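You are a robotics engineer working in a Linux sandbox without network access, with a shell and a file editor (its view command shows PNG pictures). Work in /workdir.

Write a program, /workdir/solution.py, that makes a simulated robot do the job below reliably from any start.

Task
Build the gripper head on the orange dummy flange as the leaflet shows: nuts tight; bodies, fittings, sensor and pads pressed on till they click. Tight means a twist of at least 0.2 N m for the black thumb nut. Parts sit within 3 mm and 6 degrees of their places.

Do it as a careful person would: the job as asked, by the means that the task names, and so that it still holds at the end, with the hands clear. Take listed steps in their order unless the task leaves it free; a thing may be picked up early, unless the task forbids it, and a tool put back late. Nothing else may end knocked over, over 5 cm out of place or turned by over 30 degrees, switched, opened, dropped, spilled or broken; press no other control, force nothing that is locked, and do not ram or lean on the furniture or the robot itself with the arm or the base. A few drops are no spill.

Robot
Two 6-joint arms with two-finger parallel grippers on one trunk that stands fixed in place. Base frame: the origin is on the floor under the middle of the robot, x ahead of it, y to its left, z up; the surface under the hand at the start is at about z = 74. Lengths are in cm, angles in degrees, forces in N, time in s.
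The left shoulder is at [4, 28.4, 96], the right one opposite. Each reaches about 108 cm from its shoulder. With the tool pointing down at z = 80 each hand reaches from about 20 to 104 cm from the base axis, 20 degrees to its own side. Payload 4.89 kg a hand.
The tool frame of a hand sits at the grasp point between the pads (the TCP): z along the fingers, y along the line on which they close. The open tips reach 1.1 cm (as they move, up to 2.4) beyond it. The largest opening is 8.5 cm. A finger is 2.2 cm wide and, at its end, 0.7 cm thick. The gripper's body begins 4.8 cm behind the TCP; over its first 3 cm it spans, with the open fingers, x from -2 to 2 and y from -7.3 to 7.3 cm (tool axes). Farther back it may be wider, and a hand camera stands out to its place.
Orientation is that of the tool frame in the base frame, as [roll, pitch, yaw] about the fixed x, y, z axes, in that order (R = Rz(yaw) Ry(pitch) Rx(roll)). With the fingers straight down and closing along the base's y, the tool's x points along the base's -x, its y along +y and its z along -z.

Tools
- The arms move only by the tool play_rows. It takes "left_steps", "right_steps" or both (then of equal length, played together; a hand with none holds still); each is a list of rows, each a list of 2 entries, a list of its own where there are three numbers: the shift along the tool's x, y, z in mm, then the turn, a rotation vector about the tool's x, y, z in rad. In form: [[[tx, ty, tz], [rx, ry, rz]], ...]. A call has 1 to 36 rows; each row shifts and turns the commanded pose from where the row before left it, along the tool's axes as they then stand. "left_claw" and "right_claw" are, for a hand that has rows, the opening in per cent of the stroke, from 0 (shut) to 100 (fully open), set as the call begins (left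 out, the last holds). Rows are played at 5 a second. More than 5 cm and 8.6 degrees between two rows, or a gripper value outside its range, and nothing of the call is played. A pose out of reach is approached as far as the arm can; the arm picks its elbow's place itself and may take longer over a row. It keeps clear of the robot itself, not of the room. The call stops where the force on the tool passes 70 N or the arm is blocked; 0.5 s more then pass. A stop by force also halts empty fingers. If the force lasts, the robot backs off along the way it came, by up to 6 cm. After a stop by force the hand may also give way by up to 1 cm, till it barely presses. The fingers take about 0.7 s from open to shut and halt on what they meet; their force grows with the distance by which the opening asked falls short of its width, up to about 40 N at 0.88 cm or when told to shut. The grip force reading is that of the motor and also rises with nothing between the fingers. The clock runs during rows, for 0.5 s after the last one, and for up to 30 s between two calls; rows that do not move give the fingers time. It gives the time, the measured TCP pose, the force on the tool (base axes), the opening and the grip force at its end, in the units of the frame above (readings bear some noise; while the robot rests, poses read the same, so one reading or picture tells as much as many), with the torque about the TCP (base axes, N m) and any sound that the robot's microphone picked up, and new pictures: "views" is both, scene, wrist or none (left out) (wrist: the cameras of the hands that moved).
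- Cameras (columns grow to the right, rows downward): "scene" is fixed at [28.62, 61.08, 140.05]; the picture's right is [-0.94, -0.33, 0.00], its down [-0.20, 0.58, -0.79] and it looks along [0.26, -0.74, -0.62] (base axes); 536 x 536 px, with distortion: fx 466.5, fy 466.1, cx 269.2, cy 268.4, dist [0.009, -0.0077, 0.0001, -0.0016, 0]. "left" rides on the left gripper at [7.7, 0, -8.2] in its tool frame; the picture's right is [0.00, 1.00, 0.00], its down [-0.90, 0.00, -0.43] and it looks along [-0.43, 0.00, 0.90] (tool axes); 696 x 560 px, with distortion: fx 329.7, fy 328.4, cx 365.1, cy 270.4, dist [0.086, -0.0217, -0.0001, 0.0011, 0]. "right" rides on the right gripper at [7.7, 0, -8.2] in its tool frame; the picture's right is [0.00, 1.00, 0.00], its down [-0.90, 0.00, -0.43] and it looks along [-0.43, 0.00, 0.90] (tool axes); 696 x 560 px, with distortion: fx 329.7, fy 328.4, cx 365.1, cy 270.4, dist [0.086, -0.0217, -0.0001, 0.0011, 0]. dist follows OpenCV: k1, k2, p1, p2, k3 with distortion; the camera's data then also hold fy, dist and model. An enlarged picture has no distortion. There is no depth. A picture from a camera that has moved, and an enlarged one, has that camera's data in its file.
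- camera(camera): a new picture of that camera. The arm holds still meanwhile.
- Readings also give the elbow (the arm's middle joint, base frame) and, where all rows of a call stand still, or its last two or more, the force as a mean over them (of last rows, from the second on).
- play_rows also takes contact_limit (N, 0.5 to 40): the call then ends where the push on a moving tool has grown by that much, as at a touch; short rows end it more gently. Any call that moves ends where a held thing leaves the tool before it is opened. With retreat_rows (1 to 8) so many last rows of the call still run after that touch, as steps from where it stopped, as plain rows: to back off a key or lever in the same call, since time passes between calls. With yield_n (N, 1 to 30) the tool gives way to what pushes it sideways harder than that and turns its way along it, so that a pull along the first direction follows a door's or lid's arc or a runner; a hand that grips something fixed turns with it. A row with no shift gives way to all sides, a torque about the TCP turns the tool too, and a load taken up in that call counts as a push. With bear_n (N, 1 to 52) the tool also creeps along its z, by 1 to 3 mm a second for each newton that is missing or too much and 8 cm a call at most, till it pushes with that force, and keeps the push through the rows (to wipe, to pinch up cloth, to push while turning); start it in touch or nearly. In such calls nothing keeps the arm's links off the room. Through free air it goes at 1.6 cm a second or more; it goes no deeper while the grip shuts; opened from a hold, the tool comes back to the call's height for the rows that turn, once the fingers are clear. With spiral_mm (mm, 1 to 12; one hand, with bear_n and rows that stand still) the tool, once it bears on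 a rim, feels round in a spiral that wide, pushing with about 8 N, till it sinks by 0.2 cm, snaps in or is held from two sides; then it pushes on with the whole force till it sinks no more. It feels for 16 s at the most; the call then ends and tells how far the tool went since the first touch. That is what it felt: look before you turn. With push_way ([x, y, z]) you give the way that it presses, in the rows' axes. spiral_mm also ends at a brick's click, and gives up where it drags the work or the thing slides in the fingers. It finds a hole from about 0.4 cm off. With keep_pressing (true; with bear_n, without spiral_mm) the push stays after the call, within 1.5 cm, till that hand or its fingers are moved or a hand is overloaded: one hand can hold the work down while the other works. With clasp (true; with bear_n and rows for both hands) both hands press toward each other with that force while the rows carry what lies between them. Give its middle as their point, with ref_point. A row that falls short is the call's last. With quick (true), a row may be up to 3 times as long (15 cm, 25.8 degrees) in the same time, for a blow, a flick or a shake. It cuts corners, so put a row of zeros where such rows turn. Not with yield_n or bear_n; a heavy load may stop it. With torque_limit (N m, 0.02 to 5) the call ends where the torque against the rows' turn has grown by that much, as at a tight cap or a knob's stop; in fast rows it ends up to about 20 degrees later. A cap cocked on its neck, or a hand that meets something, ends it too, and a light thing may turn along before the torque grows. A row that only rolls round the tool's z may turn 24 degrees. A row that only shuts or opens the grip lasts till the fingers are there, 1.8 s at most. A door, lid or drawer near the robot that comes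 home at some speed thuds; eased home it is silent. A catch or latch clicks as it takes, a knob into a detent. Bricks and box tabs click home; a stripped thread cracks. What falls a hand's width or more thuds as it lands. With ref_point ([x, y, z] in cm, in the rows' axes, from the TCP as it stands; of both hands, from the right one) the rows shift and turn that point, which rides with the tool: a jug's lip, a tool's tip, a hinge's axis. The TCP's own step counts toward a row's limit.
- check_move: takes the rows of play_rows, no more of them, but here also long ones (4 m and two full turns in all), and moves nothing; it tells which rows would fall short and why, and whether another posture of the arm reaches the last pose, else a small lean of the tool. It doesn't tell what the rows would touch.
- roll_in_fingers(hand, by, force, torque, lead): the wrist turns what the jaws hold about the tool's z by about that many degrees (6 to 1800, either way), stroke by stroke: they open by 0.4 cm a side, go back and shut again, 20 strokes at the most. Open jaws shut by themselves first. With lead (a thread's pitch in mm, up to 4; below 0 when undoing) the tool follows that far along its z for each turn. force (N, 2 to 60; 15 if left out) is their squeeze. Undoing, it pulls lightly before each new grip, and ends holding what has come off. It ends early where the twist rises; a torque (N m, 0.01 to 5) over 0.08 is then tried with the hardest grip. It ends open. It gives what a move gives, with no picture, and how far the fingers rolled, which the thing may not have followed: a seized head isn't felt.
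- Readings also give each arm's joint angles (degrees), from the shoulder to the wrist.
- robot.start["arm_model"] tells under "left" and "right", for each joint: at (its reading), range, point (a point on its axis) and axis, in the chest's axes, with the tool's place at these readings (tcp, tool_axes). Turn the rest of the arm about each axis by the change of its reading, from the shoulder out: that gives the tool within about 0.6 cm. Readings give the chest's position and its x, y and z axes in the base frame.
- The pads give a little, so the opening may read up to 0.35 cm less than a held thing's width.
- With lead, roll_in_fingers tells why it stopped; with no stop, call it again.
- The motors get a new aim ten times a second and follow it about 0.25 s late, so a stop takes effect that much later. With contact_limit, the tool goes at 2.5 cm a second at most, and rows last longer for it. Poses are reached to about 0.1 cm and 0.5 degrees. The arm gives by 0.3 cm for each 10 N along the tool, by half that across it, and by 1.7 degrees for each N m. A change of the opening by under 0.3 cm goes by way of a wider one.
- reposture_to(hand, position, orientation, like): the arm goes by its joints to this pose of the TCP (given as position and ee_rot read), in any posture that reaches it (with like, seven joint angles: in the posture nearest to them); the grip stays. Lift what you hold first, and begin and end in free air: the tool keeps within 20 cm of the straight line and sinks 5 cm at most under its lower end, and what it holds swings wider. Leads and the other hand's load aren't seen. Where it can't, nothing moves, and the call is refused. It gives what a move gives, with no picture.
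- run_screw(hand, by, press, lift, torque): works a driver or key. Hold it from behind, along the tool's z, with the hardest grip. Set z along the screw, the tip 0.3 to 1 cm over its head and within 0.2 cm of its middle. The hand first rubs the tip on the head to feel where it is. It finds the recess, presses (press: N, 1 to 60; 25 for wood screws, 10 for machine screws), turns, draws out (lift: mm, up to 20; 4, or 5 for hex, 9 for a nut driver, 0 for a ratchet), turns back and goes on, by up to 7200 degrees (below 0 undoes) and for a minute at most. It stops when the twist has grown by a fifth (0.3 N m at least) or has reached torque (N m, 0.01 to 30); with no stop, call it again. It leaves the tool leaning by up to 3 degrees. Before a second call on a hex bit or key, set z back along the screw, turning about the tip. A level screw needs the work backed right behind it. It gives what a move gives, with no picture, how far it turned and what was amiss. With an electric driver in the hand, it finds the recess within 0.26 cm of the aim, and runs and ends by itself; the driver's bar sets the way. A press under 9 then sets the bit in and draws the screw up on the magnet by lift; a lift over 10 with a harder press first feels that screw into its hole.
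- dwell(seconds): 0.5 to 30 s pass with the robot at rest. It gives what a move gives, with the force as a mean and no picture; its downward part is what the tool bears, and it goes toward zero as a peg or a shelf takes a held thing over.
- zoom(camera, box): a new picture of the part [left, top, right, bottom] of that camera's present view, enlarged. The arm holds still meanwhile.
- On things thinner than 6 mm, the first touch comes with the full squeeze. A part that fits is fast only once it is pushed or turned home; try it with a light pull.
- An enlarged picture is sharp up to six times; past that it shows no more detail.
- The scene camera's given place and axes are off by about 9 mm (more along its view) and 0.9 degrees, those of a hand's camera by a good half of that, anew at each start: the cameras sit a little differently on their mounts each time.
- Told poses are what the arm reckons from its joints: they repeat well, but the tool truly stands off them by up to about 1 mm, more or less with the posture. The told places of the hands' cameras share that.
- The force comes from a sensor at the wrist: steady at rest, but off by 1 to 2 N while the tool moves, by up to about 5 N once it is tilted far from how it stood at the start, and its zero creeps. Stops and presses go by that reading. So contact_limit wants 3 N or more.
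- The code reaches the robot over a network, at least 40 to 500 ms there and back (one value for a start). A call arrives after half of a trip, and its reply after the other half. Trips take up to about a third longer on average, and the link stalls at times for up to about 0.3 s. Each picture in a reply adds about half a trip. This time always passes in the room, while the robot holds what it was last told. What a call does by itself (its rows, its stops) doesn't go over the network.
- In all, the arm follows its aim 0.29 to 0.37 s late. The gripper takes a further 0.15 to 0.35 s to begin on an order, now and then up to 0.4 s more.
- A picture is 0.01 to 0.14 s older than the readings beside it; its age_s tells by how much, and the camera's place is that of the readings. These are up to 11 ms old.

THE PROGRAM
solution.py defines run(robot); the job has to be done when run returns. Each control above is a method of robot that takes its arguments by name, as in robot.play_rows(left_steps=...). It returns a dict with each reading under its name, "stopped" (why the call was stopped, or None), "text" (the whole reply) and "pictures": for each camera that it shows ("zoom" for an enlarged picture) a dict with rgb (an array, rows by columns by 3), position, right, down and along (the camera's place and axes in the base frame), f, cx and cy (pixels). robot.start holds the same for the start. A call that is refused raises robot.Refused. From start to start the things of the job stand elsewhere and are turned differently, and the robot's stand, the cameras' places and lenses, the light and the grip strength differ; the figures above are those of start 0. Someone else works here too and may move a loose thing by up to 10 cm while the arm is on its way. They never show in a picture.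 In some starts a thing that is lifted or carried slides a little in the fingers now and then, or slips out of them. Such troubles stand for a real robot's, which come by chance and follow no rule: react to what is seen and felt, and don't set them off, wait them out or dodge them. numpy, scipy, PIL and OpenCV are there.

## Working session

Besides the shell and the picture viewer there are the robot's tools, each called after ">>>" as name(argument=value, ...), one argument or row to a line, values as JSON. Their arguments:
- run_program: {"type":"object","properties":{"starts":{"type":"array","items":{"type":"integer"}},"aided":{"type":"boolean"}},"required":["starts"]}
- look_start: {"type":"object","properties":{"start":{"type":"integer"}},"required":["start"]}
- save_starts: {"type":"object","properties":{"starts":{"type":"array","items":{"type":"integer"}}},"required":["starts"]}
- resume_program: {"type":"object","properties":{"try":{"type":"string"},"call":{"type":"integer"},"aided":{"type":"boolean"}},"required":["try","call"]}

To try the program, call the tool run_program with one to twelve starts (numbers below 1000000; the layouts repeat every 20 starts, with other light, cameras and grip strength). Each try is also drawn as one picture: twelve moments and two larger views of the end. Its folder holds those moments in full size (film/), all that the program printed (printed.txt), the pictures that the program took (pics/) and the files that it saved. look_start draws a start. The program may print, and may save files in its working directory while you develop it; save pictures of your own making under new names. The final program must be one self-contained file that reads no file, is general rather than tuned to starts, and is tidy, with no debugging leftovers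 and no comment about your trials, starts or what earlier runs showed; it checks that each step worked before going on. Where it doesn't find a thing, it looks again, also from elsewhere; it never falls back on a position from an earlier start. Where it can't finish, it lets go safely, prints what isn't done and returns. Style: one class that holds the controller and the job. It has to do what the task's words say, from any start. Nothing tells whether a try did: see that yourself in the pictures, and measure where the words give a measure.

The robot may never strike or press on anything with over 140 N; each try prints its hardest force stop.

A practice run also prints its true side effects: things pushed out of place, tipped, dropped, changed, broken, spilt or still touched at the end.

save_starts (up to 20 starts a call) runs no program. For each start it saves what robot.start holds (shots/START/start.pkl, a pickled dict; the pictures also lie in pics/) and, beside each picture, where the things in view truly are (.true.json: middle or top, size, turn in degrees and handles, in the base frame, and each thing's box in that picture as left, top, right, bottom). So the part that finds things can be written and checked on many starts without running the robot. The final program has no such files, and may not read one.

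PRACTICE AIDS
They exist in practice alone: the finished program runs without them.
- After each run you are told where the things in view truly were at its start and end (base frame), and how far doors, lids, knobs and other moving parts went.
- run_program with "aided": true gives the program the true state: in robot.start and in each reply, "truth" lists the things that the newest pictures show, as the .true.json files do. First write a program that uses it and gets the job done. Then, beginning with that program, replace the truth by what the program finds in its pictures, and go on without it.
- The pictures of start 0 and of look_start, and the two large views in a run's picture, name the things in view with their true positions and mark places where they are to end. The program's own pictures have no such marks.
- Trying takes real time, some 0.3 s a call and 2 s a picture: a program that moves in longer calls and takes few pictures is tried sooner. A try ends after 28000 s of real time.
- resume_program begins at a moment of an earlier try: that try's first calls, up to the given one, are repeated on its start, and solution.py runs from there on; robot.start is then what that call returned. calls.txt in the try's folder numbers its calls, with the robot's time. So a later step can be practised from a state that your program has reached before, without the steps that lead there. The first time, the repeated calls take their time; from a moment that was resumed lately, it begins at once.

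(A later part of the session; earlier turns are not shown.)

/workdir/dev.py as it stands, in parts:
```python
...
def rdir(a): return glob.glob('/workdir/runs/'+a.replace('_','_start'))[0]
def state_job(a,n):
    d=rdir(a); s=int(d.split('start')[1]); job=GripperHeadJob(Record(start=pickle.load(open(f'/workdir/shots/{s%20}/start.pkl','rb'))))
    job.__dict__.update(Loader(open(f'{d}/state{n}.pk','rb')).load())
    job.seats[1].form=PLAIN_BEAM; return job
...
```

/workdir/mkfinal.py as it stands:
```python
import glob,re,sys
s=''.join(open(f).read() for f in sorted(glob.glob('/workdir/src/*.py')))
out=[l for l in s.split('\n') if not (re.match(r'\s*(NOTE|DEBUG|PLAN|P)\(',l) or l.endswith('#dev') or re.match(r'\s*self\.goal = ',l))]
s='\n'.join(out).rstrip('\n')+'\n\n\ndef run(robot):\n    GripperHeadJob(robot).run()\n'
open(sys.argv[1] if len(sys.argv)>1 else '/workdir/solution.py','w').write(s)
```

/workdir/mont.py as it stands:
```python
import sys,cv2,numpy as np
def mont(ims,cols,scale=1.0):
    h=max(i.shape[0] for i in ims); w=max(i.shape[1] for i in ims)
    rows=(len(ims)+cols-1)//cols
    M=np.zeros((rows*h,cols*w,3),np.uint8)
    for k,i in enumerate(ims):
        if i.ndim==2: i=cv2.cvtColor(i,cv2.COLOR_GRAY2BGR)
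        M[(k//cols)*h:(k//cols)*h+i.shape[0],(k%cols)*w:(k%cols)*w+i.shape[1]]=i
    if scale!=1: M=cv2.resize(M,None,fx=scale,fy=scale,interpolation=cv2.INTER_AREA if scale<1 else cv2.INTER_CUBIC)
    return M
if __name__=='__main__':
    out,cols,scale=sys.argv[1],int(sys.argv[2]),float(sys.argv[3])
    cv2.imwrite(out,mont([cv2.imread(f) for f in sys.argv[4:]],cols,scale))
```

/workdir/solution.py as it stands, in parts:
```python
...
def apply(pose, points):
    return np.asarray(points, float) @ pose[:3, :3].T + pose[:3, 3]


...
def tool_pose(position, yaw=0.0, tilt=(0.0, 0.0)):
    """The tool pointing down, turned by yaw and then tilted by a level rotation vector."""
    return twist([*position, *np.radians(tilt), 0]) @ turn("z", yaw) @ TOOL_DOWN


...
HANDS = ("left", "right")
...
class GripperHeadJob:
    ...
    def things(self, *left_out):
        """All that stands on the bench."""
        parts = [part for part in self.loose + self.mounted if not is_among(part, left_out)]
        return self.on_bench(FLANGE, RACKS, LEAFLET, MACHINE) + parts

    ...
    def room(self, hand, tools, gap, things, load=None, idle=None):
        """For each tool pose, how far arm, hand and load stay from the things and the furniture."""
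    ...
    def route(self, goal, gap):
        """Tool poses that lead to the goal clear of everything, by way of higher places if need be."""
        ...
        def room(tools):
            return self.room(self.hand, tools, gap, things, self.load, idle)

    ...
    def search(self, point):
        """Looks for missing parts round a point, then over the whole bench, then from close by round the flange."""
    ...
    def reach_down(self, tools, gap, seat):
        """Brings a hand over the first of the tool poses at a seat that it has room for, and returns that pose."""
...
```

```bash
cd /workdir; cat > t_nut.py <<'E'
from dev import *
for a in open('/tmp/lay.txt').read().split():
    n=min(int(re.search(r'state(\d+)',f)[1]) for f in glob.glob(rdir(a)+'/state*.pk')); job=state_job(a,n); job.rests={h:tool_pose([50,40*s,124]) for h,s in zip(HANDS,(1,-1))}; job.mounted=job.seats[:2]; out=[]
    for seat in job.seats[2:4]:
      for h in HANDS:
        job.commanded=dict(job.rests); job.hand=h
        job.travel=lambda goal,gap=None,settle=1: job.route(goal,max(gap or 0,3)) is not None
        t=job.reach_down(tool_pose(apply(seat.pose, [0, 0, 3]))[None], 3.5, seat); out.append('FAIL' if t is None else f'{job.hand[0]}{job.room(job.hand,t[None],3.5,job.things(seat))[0]:.1f}')
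      job.mounted.append(seat)
    print(a,*out,end=' | ')
E
OMP_NUM_THREADS=1 python t_nut.py; python mkfinal.py; awk 'length>120' solution.py; python unused.py solution.py; cp solution.py final_030.py; cp -r src src_030
```

```text
023_120 l0.7 r0.8 l0.7 r0.8 | 023_142 l0.7 r0.6 l0.7 r0.6 | 018_64 r0.8 r0.8 l0.7 r0.7 | 017_106 l0.7 r0.7 l0.7 r0.7 | 017_108 l0.7 r0.8 l0.7 r0.8 | 015_50 r0.7 r0.7 l0.7 r0.7 | 021_152 l0.7 r0.6 l0.7 r0.6 | 019_134 l0.7 r0.7 l0.7 r0.7 | 019_136 r0.7 r0.7 r0.7 r0.7 | 021_158 r0.7 r0.7 r0.7 r0.7 | 018_61 l0.7 r0.7 l0.7 r0.7 | 018_63 l0.7 r0.7 l0.7 r0.7 | 019_125 l0.7 r0.7 l0.7 r0.7 | 019_127 r0.6 r0.6 l0.7 r0.6 | 018_69 l0.7 r0.7 l0.7 r0.7 | 019_131 r0.6 r0.6 r0.6 r0.6 | 023_153 l0.7 r0.6 l0.7 r0.6 | 021_155 l0.7 r0.7 l0.7 r0.7 | 021_137 r0.7 r0.7 l0.7 r0.7 | 023_159 l0.7 r0.6 l0.7 r0.6 | unused method __init__
unused def run
fields never read []
undefined []
```

>>> run_program(
  starts=[213,216,224,225,226,227,228,229,230,231,233,236],
)

```text
start 213: the program ran to its end; ended at 720 s after 289 calls; force stops 0; side effects: none; picture: runs/030_start213/film.png
truly, at the start (base frame, cm): brown adapter plate middle [49.2, 27.1, 74.6], turned -18.0 degrees; gripper beam middle [53.6, -10.8, 75.3], turned -90.0 degrees; steel jaw middle [66.4, -32.3, 76.5], turned -136.0 degrees; steel jaw middle [59.4, -5.5, 76.5], turned -67.0 degrees; steel jaw middle [48.0, -26.1, 76.5], turned 102.0 degrees; steel jaw middle [64.2, -49.7, 76.5], turned 44.0 degrees; black thumb nut middle [65.8, 16.0, 74.9], turned 164.0 degrees; black gripper body middle [46.8, -5.3, 75.7], turned -73.0 degrees; blue air fitting middle [49.4, -39.0, 76.1], turned 5.0 degrees; orange finger pad middle [55.2, -50.7, 75.3], turned -41.0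 degrees; orange finger pad middle [54.2, -35.1, 75.3], turned 162.0 degrees; black thumb nut middle [72.9, -7.8, 74.9], turned -20.0 degrees; black gripper body middle [54.7, 15.2, 75.7], turned -31.0 degrees; blue air fitting middle [56.6, -43.5, 75.0], turned -90.0 degrees; orange finger pad middle [61.1, -15.8, 75.3], turned 10.0 degrees; orange finger pad middle [45.7, -15.8, 75.3], turned 97.0 degrees
truly, at the end (base frame, cm): brown adapter plate middle [67.0, -12.0, 79.2], turned -90.0 degrees; gripper beam middle [67.0, -12.0, 80.7], turned -90.0 degrees; steel jaw middle [66.4, -32.3, 76.5], turned -136.0 degrees; steel jaw middle [59.4, -5.5, 76.5], turned -67.0 degrees; steel jaw middle [48.0, -26.1, 76.5], turned 102.0 degrees; steel jaw middle [64.2, -49.7, 76.5], turned 44.0 degrees; black thumb nut middle [67.0, -14.8, 81.7], turned 129.0 degrees; black gripper body middle [67.0, -24.2, 82.5], turned -90.0 degrees; blue air fitting middle [67.0, -19.4, 81.9], turned 76.0 degrees; orange finger pad middle [55.2, -50.7, 75.3], turned -41.0 degrees; orange finger pad middle [54.2, -35.1, 75.3], turned 162.0 degrees; black thumb nut middle [67.0, -9.2, 81.7], turned -27.0 degrees; black gripper body middle [67.0, 0.2, 82.5], turned -90.0 degrees; blue air fitting middle [56.6, -43.5, 75.0], turned -90.0 degrees; orange finger pad middle [61.1, -15.8, 75.3], turned 10.0 degrees; orange finger pad middle [45.7, -15.8, 75.3], turned 97.0 degrees
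Stopped because the fitting could not be put on: the part cannot be reached.  Not mounted: fitting, sensor, jaw, jaw, jaw, jaw, pad, pad, pad, pad.

start 216: the program ran to its end; ended at 1116 s after 462 calls; force stops 0; side effects: none; picture: runs/030_start216/film.png
truly, at the start (base frame, cm): brown adapter plate middle [77.5, 1.0, 74.6], turned 92.0 degrees; gripper beam middle [69.9, -15.9, 75.3], turned -95.0 degrees; steel jaw middle [77.9, -28.9, 76.5], turned 161.0 degrees; steel jaw middle [63.4, -28.6, 76.5], turned -159.0 degrees; steel jaw middle [94.5, -33.2, 76.5], turned 150.0 degrees; steel jaw middle [92.1, -52.2, 76.5], turned 32.0 degrees; black thumb nut middle [84.8, 19.6, 74.9], turned 44.0 degrees; black gripper body middle [64.3, 8.2, 75.7], turned 82.0 degrees; blue air fitting middle [87.4, -37.4, 76.1], turned -89.0 degrees; orange finger pad middle [75.4, -38.3, 75.3], turned -126.0 degrees; orange finger pad middle [68.0, -44.5, 75.3], turned 37.0 degrees; black thumb nut middle [89.9, 21.5, 74.9], turned 7.0 degrees; black gripper body middle [71.9, 12.5, 75.7], turned -177.0 degrees; blue air fitting middle [94.3, -21.8, 76.1], turned -43.0 degrees; orange finger pad middle [74.8, -49.7, 75.3], turned -165.0 degrees; orange finger pad middle [66.8, -40.0, 75.3], turned -100.0 degrees
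truly, at the end (base frame, cm): brown adapter plate middle [87.1, -12.1, 79.2], turned 90.0 degrees; gripper beam middle [87.0, -11.9, 80.7], turned -90.0 degrees; steel jaw middle [88.5, -24.1, 84.9], turned -90.0 degrees; steel jaw middle [85.3, -24.2, 84.9], turned -90.0 degrees; steel jaw middle [88.7, 0.2, 84.9], turned 89.0 degrees; steel jaw middle [85.5, 0.2, 84.9], turned 89.0 degrees; black thumb nut middle [87.0, -14.8, 81.7], turned 12.0 degrees; black gripper body middle [86.9, -24.1, 82.5], turned 90.0 degrees; blue air fitting middle [86.9, -19.3, 81.9], turned -17.0 degrees; orange finger pad middle [88.5, -24.1, 86.5], turned -90.0 degrees; orange finger pad middle [88.7, 0.2, 86.5], turned 89.0 degrees; black thumb nut middle [87.0, -9.2, 81.7], turned -76.0 degrees; black gripper body middle [87.1, 0.3, 82.5], turned -91.0 degrees; blue air fitting middle [87.0, -4.5, 81.9], turned -22.0 degrees; orange finger pad middle [85.5, 0.2, 86.5], turned -91.0 degrees; orange finger pad middle [85.3, -24.2, 86.5], turned -90.0 degrees

start 224: the program ran to its end; ended at 1075 s after 402 calls; force stops 0; side effects: none; picture: runs/030_start224/film.png
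truly, at the start (base frame, cm): brown adapter plate middle [68.6, 2.9, 74.6], turned 66.0 degrees; gripper beam middle [56.8, -29.5, 75.3], turned -99.0 degrees; steel jaw middle [46.0, -29.0, 76.5], turned -150.0 degrees; steel jaw middle [55.9, -60.6, 76.5], turned -76.0 degrees; steel jaw middle [45.7, -46.4, 76.5], turned -78.0 degrees; steel jaw middle [66.3, -46.6, 76.5], turned 158.0 degrees; black thumb nut middle [58.1, -10.5, 74.9], turned -44.0 degrees; black gripper body middle [46.5, -4.1, 75.7], turned 30.0 degrees; blue air fitting middle [73.8, -13.2, 76.1], turned 128.0 degrees; orange finger pad middle [48.7, -57.5, 75.3], turned 53.0 degrees; orange finger pad middle [45.8, -53.3, 75.3], turned -2.0 degrees; black thumb nut middle [54.5, 9.9, 74.9], turned -18.0 degrees; black gripper body middle [58.3, 2.8, 75.7], turned 64.0 degrees; blue air fitting middle [76.0, -22.5, 76.1], turned -173.0 degrees; orange finger pad middle [54.0, -54.6, 75.3], turned 163.0 degrees; orange finger pad middle [47.8, -41.6, 75.3], turned 164.0 degrees
truly, at the end (base frame, cm): brown adapter plate middle [67.0, -22.1, 79.2], turned 90.0 degrees; gripper beam middle [67.0, -22.0, 80.7], turned -90.0 degrees; steel jaw middle [68.7, -9.8, 84.9], turned -89.0 degrees; steel jaw middle [65.4, -9.7, 84.9], turned 91.0 degrees; steel jaw middle [65.5, -34.2, 84.9], turned -90.0 degrees; steel jaw middle [68.7, -34.2, 84.9], turned 90.0 degrees; black thumb nut middle [67.0, -24.8, 81.7], turned -84.0 degrees; black gripper body middle [67.0, -9.8, 82.5], turned 90.0 degrees; blue air fitting middle [67.0, -14.6, 81.9], turned -178.0 degrees; orange finger pad middle [68.7, -34.2, 86.5], turned 91.0 degrees; orange finger pad middle [65.5, -34.2, 86.5], turned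 91.0 degrees; black thumb nut middle [67.0, -19.2, 81.7], turned -58.0 degrees; black gripper body middle [67.0, -34.2, 82.5], turned 90.0 degrees; blue air fitting middle [67.0, -29.4, 81.9], turned 119.0 degrees; orange finger pad middle [68.7, -9.8, 86.5], turned -89.0 degrees; orange finger pad middle [65.4, -9.7, 86.5], turned -89.0 degrees

start 225: the program ran to its end; ended at 1343 s after 494 calls; force stops 0; side effects: none; picture: runs/030_start225/film.png
truly, at the start (base frame, cm): brown adapter plate middle [57.6, 10.2, 74.6], turned 121.0 degrees; gripper beam middle [57.7, -13.9, 75.3], turned -83.0 degrees; steel jaw middle [50.5, -27.5, 76.5], turned -29.0 degrees; steel jaw middle [69.1, -43.9, 76.5], turned -37.0 degrees; steel jaw middle [63.7, -53.1, 76.5], turned 156.0 degrees; steel jaw middle [58.2, -42.9, 76.5], turned 140.0 degrees; black thumb nut middle [72.4, 15.6, 74.9], turned 13.0 degrees; black gripper body middle [78.2, 7.4, 75.7], turned -60.0 degrees; blue air fitting middle [59.6, -38.4, 76.1], turned 52.0 degrees; orange finger pad middle [78.6, -18.9, 75.3], turned 107.0 degrees; orange finger pad middle [58.5, -50.0, 75.3], turned -73.0 degrees; black thumb nut middle [71.5, 9.4, 74.9], turned 55.0 degrees; black gripper body middle [49.7, -4.5, 75.7], turned 169.0 degrees; blue air fitting middle [65.1, -6.5, 76.1], turned 22.0 degrees; orange finger pad middle [59.8, -33.6, 75.3], turned 54.0 degrees; orange finger pad middle [66.4, -18.0, 75.3], turned 15.0 degrees
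truly, at the end (base frame, cm): brown adapter plate middle [72.0, -11.9, 79.2], turned 90.0 degrees; gripper beam middle [72.0, -11.9, 80.7], turned -90.0 degrees; steel jaw middle [70.5, -24.2, 84.9], turned 91.0 degrees; steel jaw middle [73.6, 0.3, 84.9], turned 90.0 degrees; steel jaw middle [70.4, 0.3, 84.9], turned -90.0 degrees; steel jaw middle [73.7, -24.2, 84.9], turned -89.0 degrees; black thumb nut middle [72.0, -14.8, 81.7], turned -18.0 degrees; black gripper body middle [72.0, 0.3, 82.5], turned -90.0 degrees; blue air fitting middle [72.0, -4.5, 81.9], turned 75.0 degrees; orange finger pad middle [70.5, -24.2, 86.5], turned 90.0 degrees; orange finger pad middle [73.6, 0.3, 86.5], turned 90.0 degrees; black thumb nut middle [72.0, -9.2, 81.7], turned -38.0 degrees; black gripper body middle [72.0, -24.1, 82.5], turned -90.0 degrees; blue air fitting middle [72.0, -19.3, 81.9], turned 62.0 degrees; orange finger pad middle [73.7, -24.2, 86.5], turned 90.0 degrees; orange finger pad middle [70.4, 0.3, 86.5], turned 90.0 degrees

start 226: the program ran to its end; ended at 965 s after 397 calls; force stops 0; side effects: none; picture: runs/030_start226/film.png
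truly, at the start (base frame, cm): brown adapter plate middle [70.5, 12.5, 74.6], turned 145.0 degrees; gripper beam middle [48.3, -15.7, 75.3], turned -90.0 degrees; steel jaw middle [43.4, -29.1, 76.5], turned -14.0 degrees; steel jaw middle [39.9, -35.0, 76.5], turned 179.0 degrees; steel jaw middle [69.7, -28.6, 76.5], turned 18.0 degrees; steel jaw middle [77.4, -44.9, 76.3], turned -105.0 degrees; black thumb nut middle [54.1, -10.6, 74.9], turned -41.0 degrees; black gripper body middle [46.9, 9.3, 75.7], turned 16.0 degrees; blue air fitting middle [54.3, -21.4, 76.1], turned 157.0 degrees; orange finger pad middle [44.0, -39.9, 75.3], turned -166.0 degrees; orange finger pad middle [48.3, -40.0, 75.3], turned 119.0 degrees; black thumb nut middle [60.0, 20.1, 74.9], turned -170.0 degrees; black gripper body middle [49.6, 20.3, 75.7], turned 152.0 degrees; blue air fitting middle [41.1, -16.7, 76.1], turned -153.0 degrees; orange finger pad middle [53.8, -26.2, 75.3], turned 50.0 degrees; orange finger pad middle [45.5, -44.6, 75.3], turned 46.0 degrees
truly, at the end (base frame, cm): brown adapter plate middle [62.0, -12.0, 79.2], turned -90.0 degrees; gripper beam middle [62.1, -12.0, 80.7], turned -90.0 degrees; steel jaw middle [63.7, -24.3, 84.9], turned 90.0 degrees; steel jaw middle [63.7, 0.1, 84.9], turned -90.0 degrees; steel jaw middle [60.5, -24.2, 84.9], turned 90.0 degrees; steel jaw middle [60.5, 0.2, 84.9], turned -90.0 degrees; black thumb nut middle [62.0, -14.8, 81.7], turned -61.0 degrees; black gripper body middle [62.1, 0.2, 82.5], turned -90.0 degrees; blue air fitting middle [62.1, -4.6, 81.9], turned -89.0 degrees; orange finger pad middle [63.7, 0.1, 86.5], turned -90.0 degrees; orange finger pad middle [60.5, -24.2, 86.5], turned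 90.0 degrees; black thumb nut middle [62.0, -9.2, 81.7], turned 137.0 degrees; black gripper body middle [62.1, -24.2, 82.5], turned 90.0 degrees; blue air fitting middle [62.1, -19.4, 81.9], turned -104.0 degrees; orange finger pad middle [60.5, 0.2, 86.5], turned 89.0 degrees; orange finger pad middle [63.7, -24.3, 86.5], turned 91.0 degrees

start 227: the program ran to its end; ended at 1002 s after 424 calls; force stops 0; side effects: none; picture: runs/030_start227/film.png
truly, at the start (base frame, cm): brown adapter plate middle [49.5, 15.6, 74.6], turned 54.0 degrees; gripper beam middle [58.7, -17.0, 75.3], turned 98.0 degrees; steel jaw middle [80.6, -42.8, 76.5], turned -135.0 degrees; steel jaw middle [58.9, -39.6, 76.5], turned 33.0 degrees; steel jaw middle [79.8, -11.1, 76.5], turned -49.0 degrees; steel jaw middle [54.5, -43.1, 76.5], turned -55.0 degrees; black thumb nut middle [65.9, -6.0, 74.9], turned 156.0 degrees; black gripper body middle [55.9, 5.7, 75.7], turned 36.0 degrees; blue air fitting middle [68.8, -34.4, 76.1], turned -31.0 degrees; orange finger pad middle [51.0, -12.3, 75.3], turned -163.0 degrees; orange finger pad middle [54.6, -35.1, 75.3], turned 47.0 degrees; black thumb nut middle [70.6, 1.2, 74.9], turned -48.0 degrees; black gripper body middle [71.7, 7.6, 75.7], turned -116.0 degrees; blue air fitting middle [59.8, -53.4, 76.1], turned -101.0 degrees; orange finger pad middle [54.4, -54.1, 75.3], turned 48.0 degrees; orange finger pad middle [72.1, -56.0, 75.3], turned -4.0 degrees
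truly, at the end (base frame, cm): brown adapter plate middle [72.0, -17.0, 79.2], turned -90.0 degrees; gripper beam middle [72.0, -17.0, 80.7], turned 90.0 degrees; steel jaw middle [73.6, -29.2, 84.9], turned -91.0 degrees; steel jaw middle [70.4, -29.2, 84.9], turned 90.0 degrees; steel jaw middle [70.5, -4.8, 84.9], turned -90.0 degrees; steel jaw middle [73.7, -4.8, 84.9], turned 90.0 degrees; black thumb nut middle [72.0, -19.8, 81.7], turned 153.0 degrees; black gripper body middle [72.0, -4.8, 82.5], turned 90.0 degrees; blue air fitting middle [72.0, -24.4, 81.9], turned -31.0 degrees; orange finger pad middle [70.4, -29.2, 86.5], turned 90.0 degrees; orange finger pad middle [73.6, -29.2, 86.5], turned 89.0 degrees; black thumb nut middle [72.0, -14.2, 81.7], turned -146.0 degrees; black gripper body middle [72.0, -29.2, 82.5], turned -90.0 degrees; blue air fitting middle [72.0, -9.6, 81.9], turned -7.0 degrees; orange finger pad middle [73.7, -4.8, 86.5], turned 90.0 degrees; orange finger pad middle [70.5, -4.8, 86.5], turned 90.0 degrees

start 228: the program ran to its end; ended at 637 s after 314 calls; force stops 0; side effects: none; picture: runs/030_start228/film.png
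truly, at the start (base frame, cm): brown adapter plate middle [48.9, 16.2, 74.6], turned -11.0 degrees; gripper beam middle [54.5, -15.3, 75.3], turned 89.0 degrees; steel jaw middle [67.0, -33.2, 76.5], turned -175.0 degrees; steel jaw middle [71.7, -55.5, 76.5], turned -55.0 degrees; steel jaw middle [48.4, -58.7, 76.5], turned 98.0 degrees; steel jaw middle [69.2, -29.4, 76.5], turned 23.0 degrees; black thumb nut middle [73.5, 0.3, 74.8], turned -68.0 degrees; black gripper body middle [46.5, 4.3, 75.7], turned 71.0 degrees; blue air fitting middle [51.2, -50.5, 76.1], turned 98.0 degrees; orange finger pad middle [69.1, -21.6, 75.3], turned -143.0 degrees; orange finger pad middle [58.9, -59.8, 75.3], turned 35.0 degrees; black thumb nut middle [58.7, 12.7, 74.9], turned -83.0 degrees; black gripper body middle [64.0, 0.8, 75.7], turned 24.0 degrees; blue air fitting middle [84.4, -55.8, 75.9], turned -63.0 degrees; orange finger pad middle [50.3, -44.0, 75.3], turned 82.0 degrees; orange finger pad middle [59.3, -54.8, 75.3], turned 127.0 degrees
truly, at the end (base frame, cm): brown adapter plate middle [48.9, 16.2, 74.6], turned -11.0 degrees; gripper beam middle [54.5, -15.3, 75.3], turned 89.0 degrees; steel jaw middle [67.0, -33.2, 76.5], turned -175.0 degrees; steel jaw middle [71.7, -55.5, 76.5], turned -55.0 degrees; steel jaw middle [48.4, -58.7, 76.5], turned 98.0 degrees; steel jaw middle [69.2, -29.4, 76.5], turned 23.0 degrees; black thumb nut middle [73.5, 0.3, 74.8], turned -68.0 degrees; black gripper body middle [46.5, 4.3, 75.7], turned 71.0 degrees; blue air fitting middle [51.2, -50.5, 76.1], turned 98.0 degrees; orange finger pad middle [69.1, -21.6, 75.3], turned -143.0 degrees; orange finger pad middle [58.9, -59.8, 75.3], turned 35.0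 degrees; black thumb nut middle [58.7, 12.7, 74.9], turned -83.0 degrees; black gripper body middle [64.0, 0.8, 75.7], turned 24.0 degrees; blue air fitting middle [84.4, -55.8, 75.9], turned -63.0 degrees; orange finger pad middle [50.3, -44.0, 75.3], turned 82.0 degrees; orange finger pad middle [59.3, -54.8, 75.3], turned 127.0 degrees
Stopped because the plate could not be put on: no such part is found.  Not mounted: plate, beam, nut, nut, body, body, fitting, fitting, sensor, jaw, jaw, jaw, jaw, pad, pad, pad, pad.

start 229: the program ran to its end; ended at 1029 s after 434 calls; force stops 0; side effects: none; picture: runs/030_start229/film.png
truly, at the start (base frame, cm): brown adapter plate middle [54.3, 26.6, 74.6], turned 128.0 degrees; gripper beam middle [56.7, -9.9, 75.3], turned -56.0 degrees; steel jaw middle [91.7, -48.8, 76.3], turned -118.0 degrees; steel jaw middle [60.6, -35.3, 76.5], turned 49.0 degrees; steel jaw middle [51.1, -29.4, 76.5], turned -71.0 degrees; steel jaw middle [79.2, -14.4, 76.5], turned 51.0 degrees; black thumb nut middle [90.0, 9.2, 74.7], turned -34.0 degrees; black gripper body middle [61.8, 10.9, 75.7], turned -137.0 degrees; blue air fitting middle [56.8, -28.7, 76.1], turned 16.0 degrees; orange finger pad middle [48.5, -37.9, 75.3], turned 31.0 degrees; orange finger pad middle [71.8, -51.5, 75.3], turned 58.0 degrees; black thumb nut middle [72.9, 11.4, 74.9], turned 90.0 degrees; black gripper body middle [52.2, 16.4, 75.7], turned 137.0 degrees; blue air fitting middle [80.4, -28.9, 76.1], turned -32.0 degrees; orange finger pad middle [64.0, -27.0, 75.3], turned 4.0 degrees; orange finger pad middle [70.7, -31.4, 75.3], turned -4.0 degrees
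truly, at the end (base frame, cm): brown adapter plate middle [72.0, -12.0, 79.2], turned 90.0 degrees; gripper beam middle [72.0, -12.0, 80.7], turned -90.0 degrees; steel jaw middle [70.4, 0.2, 84.9], turned -90.0 degrees; steel jaw middle [70.4, -24.1, 84.9], turned 90.0 degrees; steel jaw middle [73.5, -24.2, 84.9], turned -91.0 degrees; steel jaw middle [73.6, 0.2, 84.9], turned -90.0 degrees; black thumb nut middle [72.0, -9.2, 81.7], turned -40.0 degrees; black gripper body middle [72.0, 0.2, 82.5], turned -90.0 degrees; blue air fitting middle [71.9, -19.4, 81.9], turned 74.0 degrees; orange finger pad middle [73.5, -24.2, 86.5], turned 89.0 degrees; orange finger pad middle [73.6, 0.2, 86.5], turned 90.0 degrees; black thumb nut middle [72.0, -14.8, 81.7], turned 51.0 degrees; black gripper body middle [71.9, -24.2, 82.5], turned 90.0 degrees; blue air fitting middle [72.0, -4.6, 81.9], turned 32.0 degrees; orange finger pad middle [70.4, -24.1, 86.5], turned 90.0 degrees; orange finger pad middle [70.4, 0.2, 86.5], turned -90.0 degrees

start 230: the program ran to its end; ended at 1157 s after 488 calls; force stops 0; side effects: none; picture: runs/030_start230/film.png
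truly, at the start (base frame, cm): brown adapter plate middle [69.0, 9.3, 74.6], turned 91.0 degrees; gripper beam middle [54.1, -38.8, 75.3], turned -83.0 degrees; steel jaw middle [63.1, -39.9, 76.5], turned -139.0 degrees; steel jaw middle [84.8, -9.8, 76.5], turned 128.0 degrees; steel jaw middle [84.5, -27.5, 76.5], turned 29.0 degrees; steel jaw middle [67.8, -23.3, 76.5], turned 79.0 degrees; black thumb nut middle [85.1, -3.4, 74.9], turned -51.0 degrees; black gripper body middle [61.9, -2.8, 75.7], turned -163.0 degrees; blue air fitting middle [69.1, -49.0, 76.1], turned -168.0 degrees; orange finger pad middle [65.4, -12.4, 75.3], turned 124.0 degrees; orange finger pad middle [83.7, -45.4, 75.3], turned 108.0 degrees; black thumb nut middle [86.1, 7.0, 74.9], turned 55.0 degrees; black gripper body middle [57.0, 19.6, 75.7], turned 147.0 degrees; blue air fitting middle [64.8, -30.3, 76.1], turned -31.0 degrees; orange finger pad middle [55.0, -11.7, 75.3], turned 15.0 degrees; orange finger pad middle [62.6, -34.3, 75.3], turned -19.0 degrees
truly, at the end (base frame, cm): brown adapter plate middle [77.0, -12.1, 79.2], turned 90.0 degrees; gripper beam middle [77.0, -12.0, 80.7], turned 90.0 degrees; steel jaw middle [75.4, -24.2, 84.9], turned -90.0 degrees; steel jaw middle [75.4, 0.2, 84.9], turned 90.0 degrees; steel jaw middle [78.6, 0.2, 84.9], turned 90.0 degrees; steel jaw middle [78.6, -24.1, 84.9], turned 90.0 degrees; black thumb nut middle [77.0, -14.8, 81.7], turned -85.0 degrees; black gripper body middle [77.0, 0.2, 82.5], turned -90.0 degrees; blue air fitting middle [77.0, -4.6, 81.9], turned -14.0 degrees; orange finger pad middle [78.6, -24.1, 86.5], turned 90.0 degrees; orange finger pad middle [75.4, 0.2, 86.5], turned -90.0 degrees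; black thumb nut middle [77.0, -9.2, 81.7], turned 19.0 degrees; black gripper body middle [77.0, -24.2, 82.5], turned 90.0 degrees; blue air fitting middle [77.0, -19.4, 81.9], turned 31.0 degrees; orange finger pad middle [78.6, 0.2, 86.5], turned -90.0 degrees; orange finger pad middle [75.4, -24.2, 86.5], turned -90.0 degrees

start 231: the program ran to its end; ended at 1241 s after 458 calls; force stops 0; side effects: none; picture: runs/030_start231/film.png
truly, at the start (base frame, cm): brown adapter plate middle [72.3, 22.5, 74.6], turned -151.0 degrees; gripper beam middle [72.0, -11.4, 75.3], turned -90.0 degrees; steel jaw middle [92.0, -14.9, 76.5], turned -146.0 degrees; steel jaw middle [67.1, -28.7, 76.5], turned 172.0 degrees; steel jaw middle [69.1, -46.5, 76.5], turned -87.0 degrees; steel jaw middle [95.5, -25.0, 76.5], turned 79.0 degrees; black thumb nut middle [66.2, -12.8, 74.9], turned -1.0 degrees; black gripper body middle [78.1, 6.4, 75.7], turned 10.0 degrees; blue air fitting middle [79.2, -22.1, 76.1], turned -9.0 degrees; orange finger pad middle [73.2, -33.4, 75.3], turned -144.0 degrees; orange finger pad middle [85.4, -46.0, 75.3], turned -90.0 degrees; black thumb nut middle [94.4, 17.6, 74.9], turned -4.0 degrees; black gripper body middle [86.9, 10.3, 75.7], turned -142.0 degrees; blue air fitting middle [94.5, -51.1, 76.1], turned 6.0 degrees; orange finger pad middle [76.5, -26.3, 75.3], turned -106.0 degrees; orange finger pad middle [94.8, -34.4, 75.3], turned 145.0 degrees
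truly, at the end (base frame, cm): brown adapter plate middle [87.1, -12.1, 79.2], turned -90.0 degrees; gripper beam middle [87.0, -11.9, 80.7], turned -90.0 degrees; steel jaw middle [85.4, -24.1, 84.9], turned 90.0 degrees; steel jaw middle [88.6, -24.2, 84.9], turned -90.0 degrees; steel jaw middle [85.4, 0.3, 84.9], turned 90.0 degrees; steel jaw middle [88.6, 0.3, 84.9], turned -89.0 degrees; black thumb nut middle [87.0, -14.8, 81.7], turned -20.0 degrees; black gripper body middle [87.0, -24.1, 82.5], turned -90.0 degrees; blue air fitting middle [87.0, -19.3, 81.9], turned 59.0 degrees; orange finger pad middle [85.4, -24.1, 86.5], turned -90.0 degrees; orange finger pad middle [85.4, 0.3, 86.5], turned 90.0 degrees; black thumb nut middle [87.0, -9.2, 81.7], turned -43.0 degrees; black gripper body middle [87.0, 0.3, 82.5], turned -90.0 degrees; blue air fitting middle [87.0, -4.5, 81.9], turned 122.0 degrees; orange finger pad middle [88.6, -24.2, 86.5], turned -90.0 degrees; orange finger pad middle [88.6, 0.3, 86.5], turned 91.0 degrees

start 233: the program ran to its end; ended at 1069 s after 457 calls; force stops 0; side effects: none; picture: runs/030_start233/film.png
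truly, at the start (base frame, cm): brown adapter plate middle [49.2, 27.1, 74.6], turned -18.0 degrees; gripper beam middle [53.6, -10.8, 75.3], turned -90.0 degrees; steel jaw middle [66.4, -32.3, 76.5], turned -136.0 degrees; steel jaw middle [59.4, -5.5, 76.5], turned -67.0 degrees; steel jaw middle [48.0, -26.1, 76.5], turned 102.0 degrees; steel jaw middle [64.2, -49.7, 76.5], turned 44.0 degrees; black thumb nut middle [65.8, 16.0, 74.9], turned 164.0 degrees; black gripper body middle [46.8, -5.3, 75.7], turned -73.0 degrees; blue air fitting middle [49.4, -39.0, 76.1], turned 5.0 degrees; orange finger pad middle [55.2, -50.7, 75.3], turned -41.0 degrees; orange finger pad middle [54.2, -35.1, 75.3], turned 162.0 degrees; black thumb nut middle [72.9, -7.8, 74.9], turned -20.0 degrees; black gripper body middle [54.7, 15.2, 75.7], turned -31.0 degrees; blue air fitting middle [56.6, -43.5, 75.0], turned -90.0 degrees; orange finger pad middle [61.1, -15.8, 75.3], turned 10.0 degrees; orange finger pad middle [45.7, -15.8, 75.3], turned 97.0 degrees
truly, at the end (base frame, cm): brown adapter plate middle [67.0, -11.9, 79.2], turned -90.0 degrees; gripper beam middle [66.9, -12.0, 80.7], turned -90.0 degrees; steel jaw middle [68.6, 0.2, 84.9], turned -90.0 degrees; steel jaw middle [68.5, -24.2, 84.9], turned -89.0 degrees; steel jaw middle [65.2, -24.2, 84.9], turned 91.0 degrees; steel jaw middle [65.4, 0.2, 84.9], turned 90.0 degrees; black thumb nut middle [67.0, -14.8, 81.7], turned 131.0 degrees; black gripper body middle [66.9, -24.2, 82.5], turned -89.0 degrees; blue air fitting middle [66.9, -19.4, 81.9], turned 81.0 degrees; orange finger pad middle [65.4, 0.2, 86.5], turned -91.0 degrees; orange finger pad middle [65.2, -24.2, 86.5], turned 90.0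 degrees; black thumb nut middle [67.0, -9.2, 81.7], turned -38.0 degrees; black gripper body middle [67.0, 0.2, 82.5], turned -90.0 degrees; blue air fitting middle [67.0, -4.6, 81.9], turned 55.0 degrees; orange finger pad middle [68.6, 0.2, 86.5], turned 90.0 degrees; orange finger pad middle [68.5, -24.2, 86.5], turned 91.0 degrees

start 236: the program ran to its end; ended at 1294 s after 527 calls; force stops 0; side effects: none; picture: runs/030_start236/film.png
truly, at the start (base frame, cm): brown adapter plate middle [77.5, 1.0, 74.6], turned 92.0 degrees; gripper beam middle [69.9, -15.9, 75.3], turned -95.0 degrees; steel jaw middle [77.9, -28.9, 76.5], turned 161.0 degrees; steel jaw middle [63.4, -28.6, 76.5], turned -159.0 degrees; steel jaw middle [94.5, -33.2, 76.5], turned 150.0 degrees; steel jaw middle [92.1, -52.2, 76.5], turned 32.0 degrees; black thumb nut middle [84.8, 19.6, 74.9], turned 44.0 degrees; black gripper body middle [64.3, 8.2, 75.7], turned 82.0 degrees; blue air fitting middle [87.4, -37.4, 76.1], turned -89.0 degrees; orange finger pad middle [75.4, -38.3, 75.3], turned -126.0 degrees; orange finger pad middle [68.0, -44.5, 75.3], turned 37.0 degrees; black thumb nut middle [89.9, 21.5, 74.9], turned 7.0 degrees; black gripper body middle [71.9, 12.5, 75.7], turned -177.0 degrees; blue air fitting middle [94.3, -21.8, 76.1], turned -43.0 degrees; orange finger pad middle [74.8, -49.7, 75.3], turned -165.0 degrees; orange finger pad middle [66.8, -40.0, 75.3], turned -100.0 degrees
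truly, at the end (base frame, cm): brown adapter plate middle [87.1, -12.0, 79.2], turned 90.0 degrees; gripper beam middle [87.0, -12.0, 80.7], turned -90.0 degrees; steel jaw middle [88.7, -24.2, 84.9], turned -90.0 degrees; steel jaw middle [85.5, -24.2, 84.9], turned -90.0 degrees; steel jaw middle [88.6, 0.2, 84.9], turned 90.0 degrees; steel jaw middle [85.4, 0.2, 84.9], turned 90.0 degrees; black thumb nut middle [87.0, -14.8, 81.7], turned 8.0 degrees; black gripper body middle [87.0, -24.2, 82.5], turned 90.0 degrees; blue air fitting middle [87.0, -4.6, 81.9], turned 112.0 degrees; orange finger pad middle [88.7, -24.2, 86.5], turned -90.0 degrees; orange finger pad middle [88.6, 0.2, 86.5], turned 91.0 degrees; black thumb nut middle [87.0, -9.2, 81.7], turned -73.0 degrees; black gripper body middle [87.1, 0.2, 82.5], turned -90.0 degrees; blue air fitting middle [87.0, -19.4, 81.9], turned 16.0 degrees; orange finger pad middle [85.4, 0.2, 86.5], turned -90.0 degrees; orange finger pad middle [85.5, -24.2, 86.5], turned -90.0 degrees
```

```bash
cd /workdir && ls && wc -l src/* && cat t_pics.py && cat mkfinal.py && cat mk.sh
```

```text
all_find.sh
benches.pk
cal.pk
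dev.py
dims.pk
dims.py
dims2.py
dims3.py
e1.py
e2.py
ed.py
final_020.py
final_028.py
final_030.py
held.pk
leaf.pk
lg.py
lib0.py
mk.sh
mkfinal.py
mont.py
o1.txt
o2.txt
ortho0.py
pics
runs
shots
solution.py
src
src_014
src_015
src_017
src_018
src_019
src_020
src_028
src_030
start0
t0.py
t_213.py
t_a.py
t_all.py
t_at.py
t_b.py
t_box.py
t_cal.py
t_chain.py
t_dbg.py
t_drops.py
t_end.py
t_find.py
t_flange.py
t_flip.py
t_g.py
t_hard.py
t_held.py
t_held2.py
t_held3.py
t_host.py
t_lying.py
t_mc.py
t_mc2.py
t_mc3.py
t_mc4.py
t_mov.py
t_nat.py
t_nut.py
t_p.py
t_pecks.py
t_pecks2.py
t_ph.py
t_pics.py
t_plan.py
t_refind.py
t_review.py
t_route.py
t_show.py
t_slide.py
t_spot.py
t_why.py
tri.py
unused.py
v
vn.py
x_exp.py
x_log.py
x_survey.py
   199 src/10_geometry.py
   243 src/20_models.py
   351 src/30_vision.py
   212 src/40_finder.py
    38 src/42_held.py
   152 src/45_grips.py
   354 src/50_motion.py
   176 src/60_job.py
   390 src/70_mount.py
  2115 total
import sys,glob,json,cv2,numpy as np,os
d=glob.glob('runs/'+sys.argv[1].replace('_','_start'))[0]; a,b=int(sys.argv[2]),int(sys.argv[3]); W=int(sys.argv[4]) if len(sys.argv)>4 else 200
fs=sorted((int(os.path.basename(f).split('_')[0]),f) for f in glob.glob(d+'/pics/*_zoom.png'))
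calls=[l.split() for l in open(d+'/calls.txt')]; zs=[c for c in calls if c[-1]=='zoom']
ims=[]
for k,((n,f),c) in enumerate(zip(fs,zs)):
    if a<=k<b:
        j=json.load(open(f[:-3]+'json')); im=cv2.resize(cv2.imread(f),(W,W),interpolation=cv2.INTER_AREA)
        cv2.putText(im,f'{k} c{c[0]} {float(c[1]):.0f}s',(2,12),0,.42,(0,0,255),1); cv2.putText(im,str(np.round(j['position']).astype(int).tolist()),(2,W-4),0,.42,(0,0,255),1); ims.append(im)
C=1600//W
while len(ims)%C: ims.append(ims[0]*0)
cv2.imwrite('v/a.png',np.vstack([np.hstack(ims[i:i+C]) for i in range(0,len(ims),C)]))
import glob,re,sys
s=''.join(open(f).read() for f in sorted(glob.glob('/workdir/src/*.py')))
out=[l for l in s.split('\n') if not (re.match(r'\s*(NOTE|DEBUG|PLAN|P)\(',l) or l.endswith('#dev') or re.match(r'\s*self\.goal = ',l))]
s='\n'.join(out).rstrip('\n')+'\n\n\ndef run(robot):\n    GripperHeadJob(robot).run()\n'
open(sys.argv[1] if len(sys.argv)>1 else '/workdir/solution.py','w').write(s)
cat src/*.py x_log.py x_exp.py > solution.py; python -m pyflakes solution.py 2>/dev/null; python -c "import ast;ast.parse(open('solution.py').read())"
```

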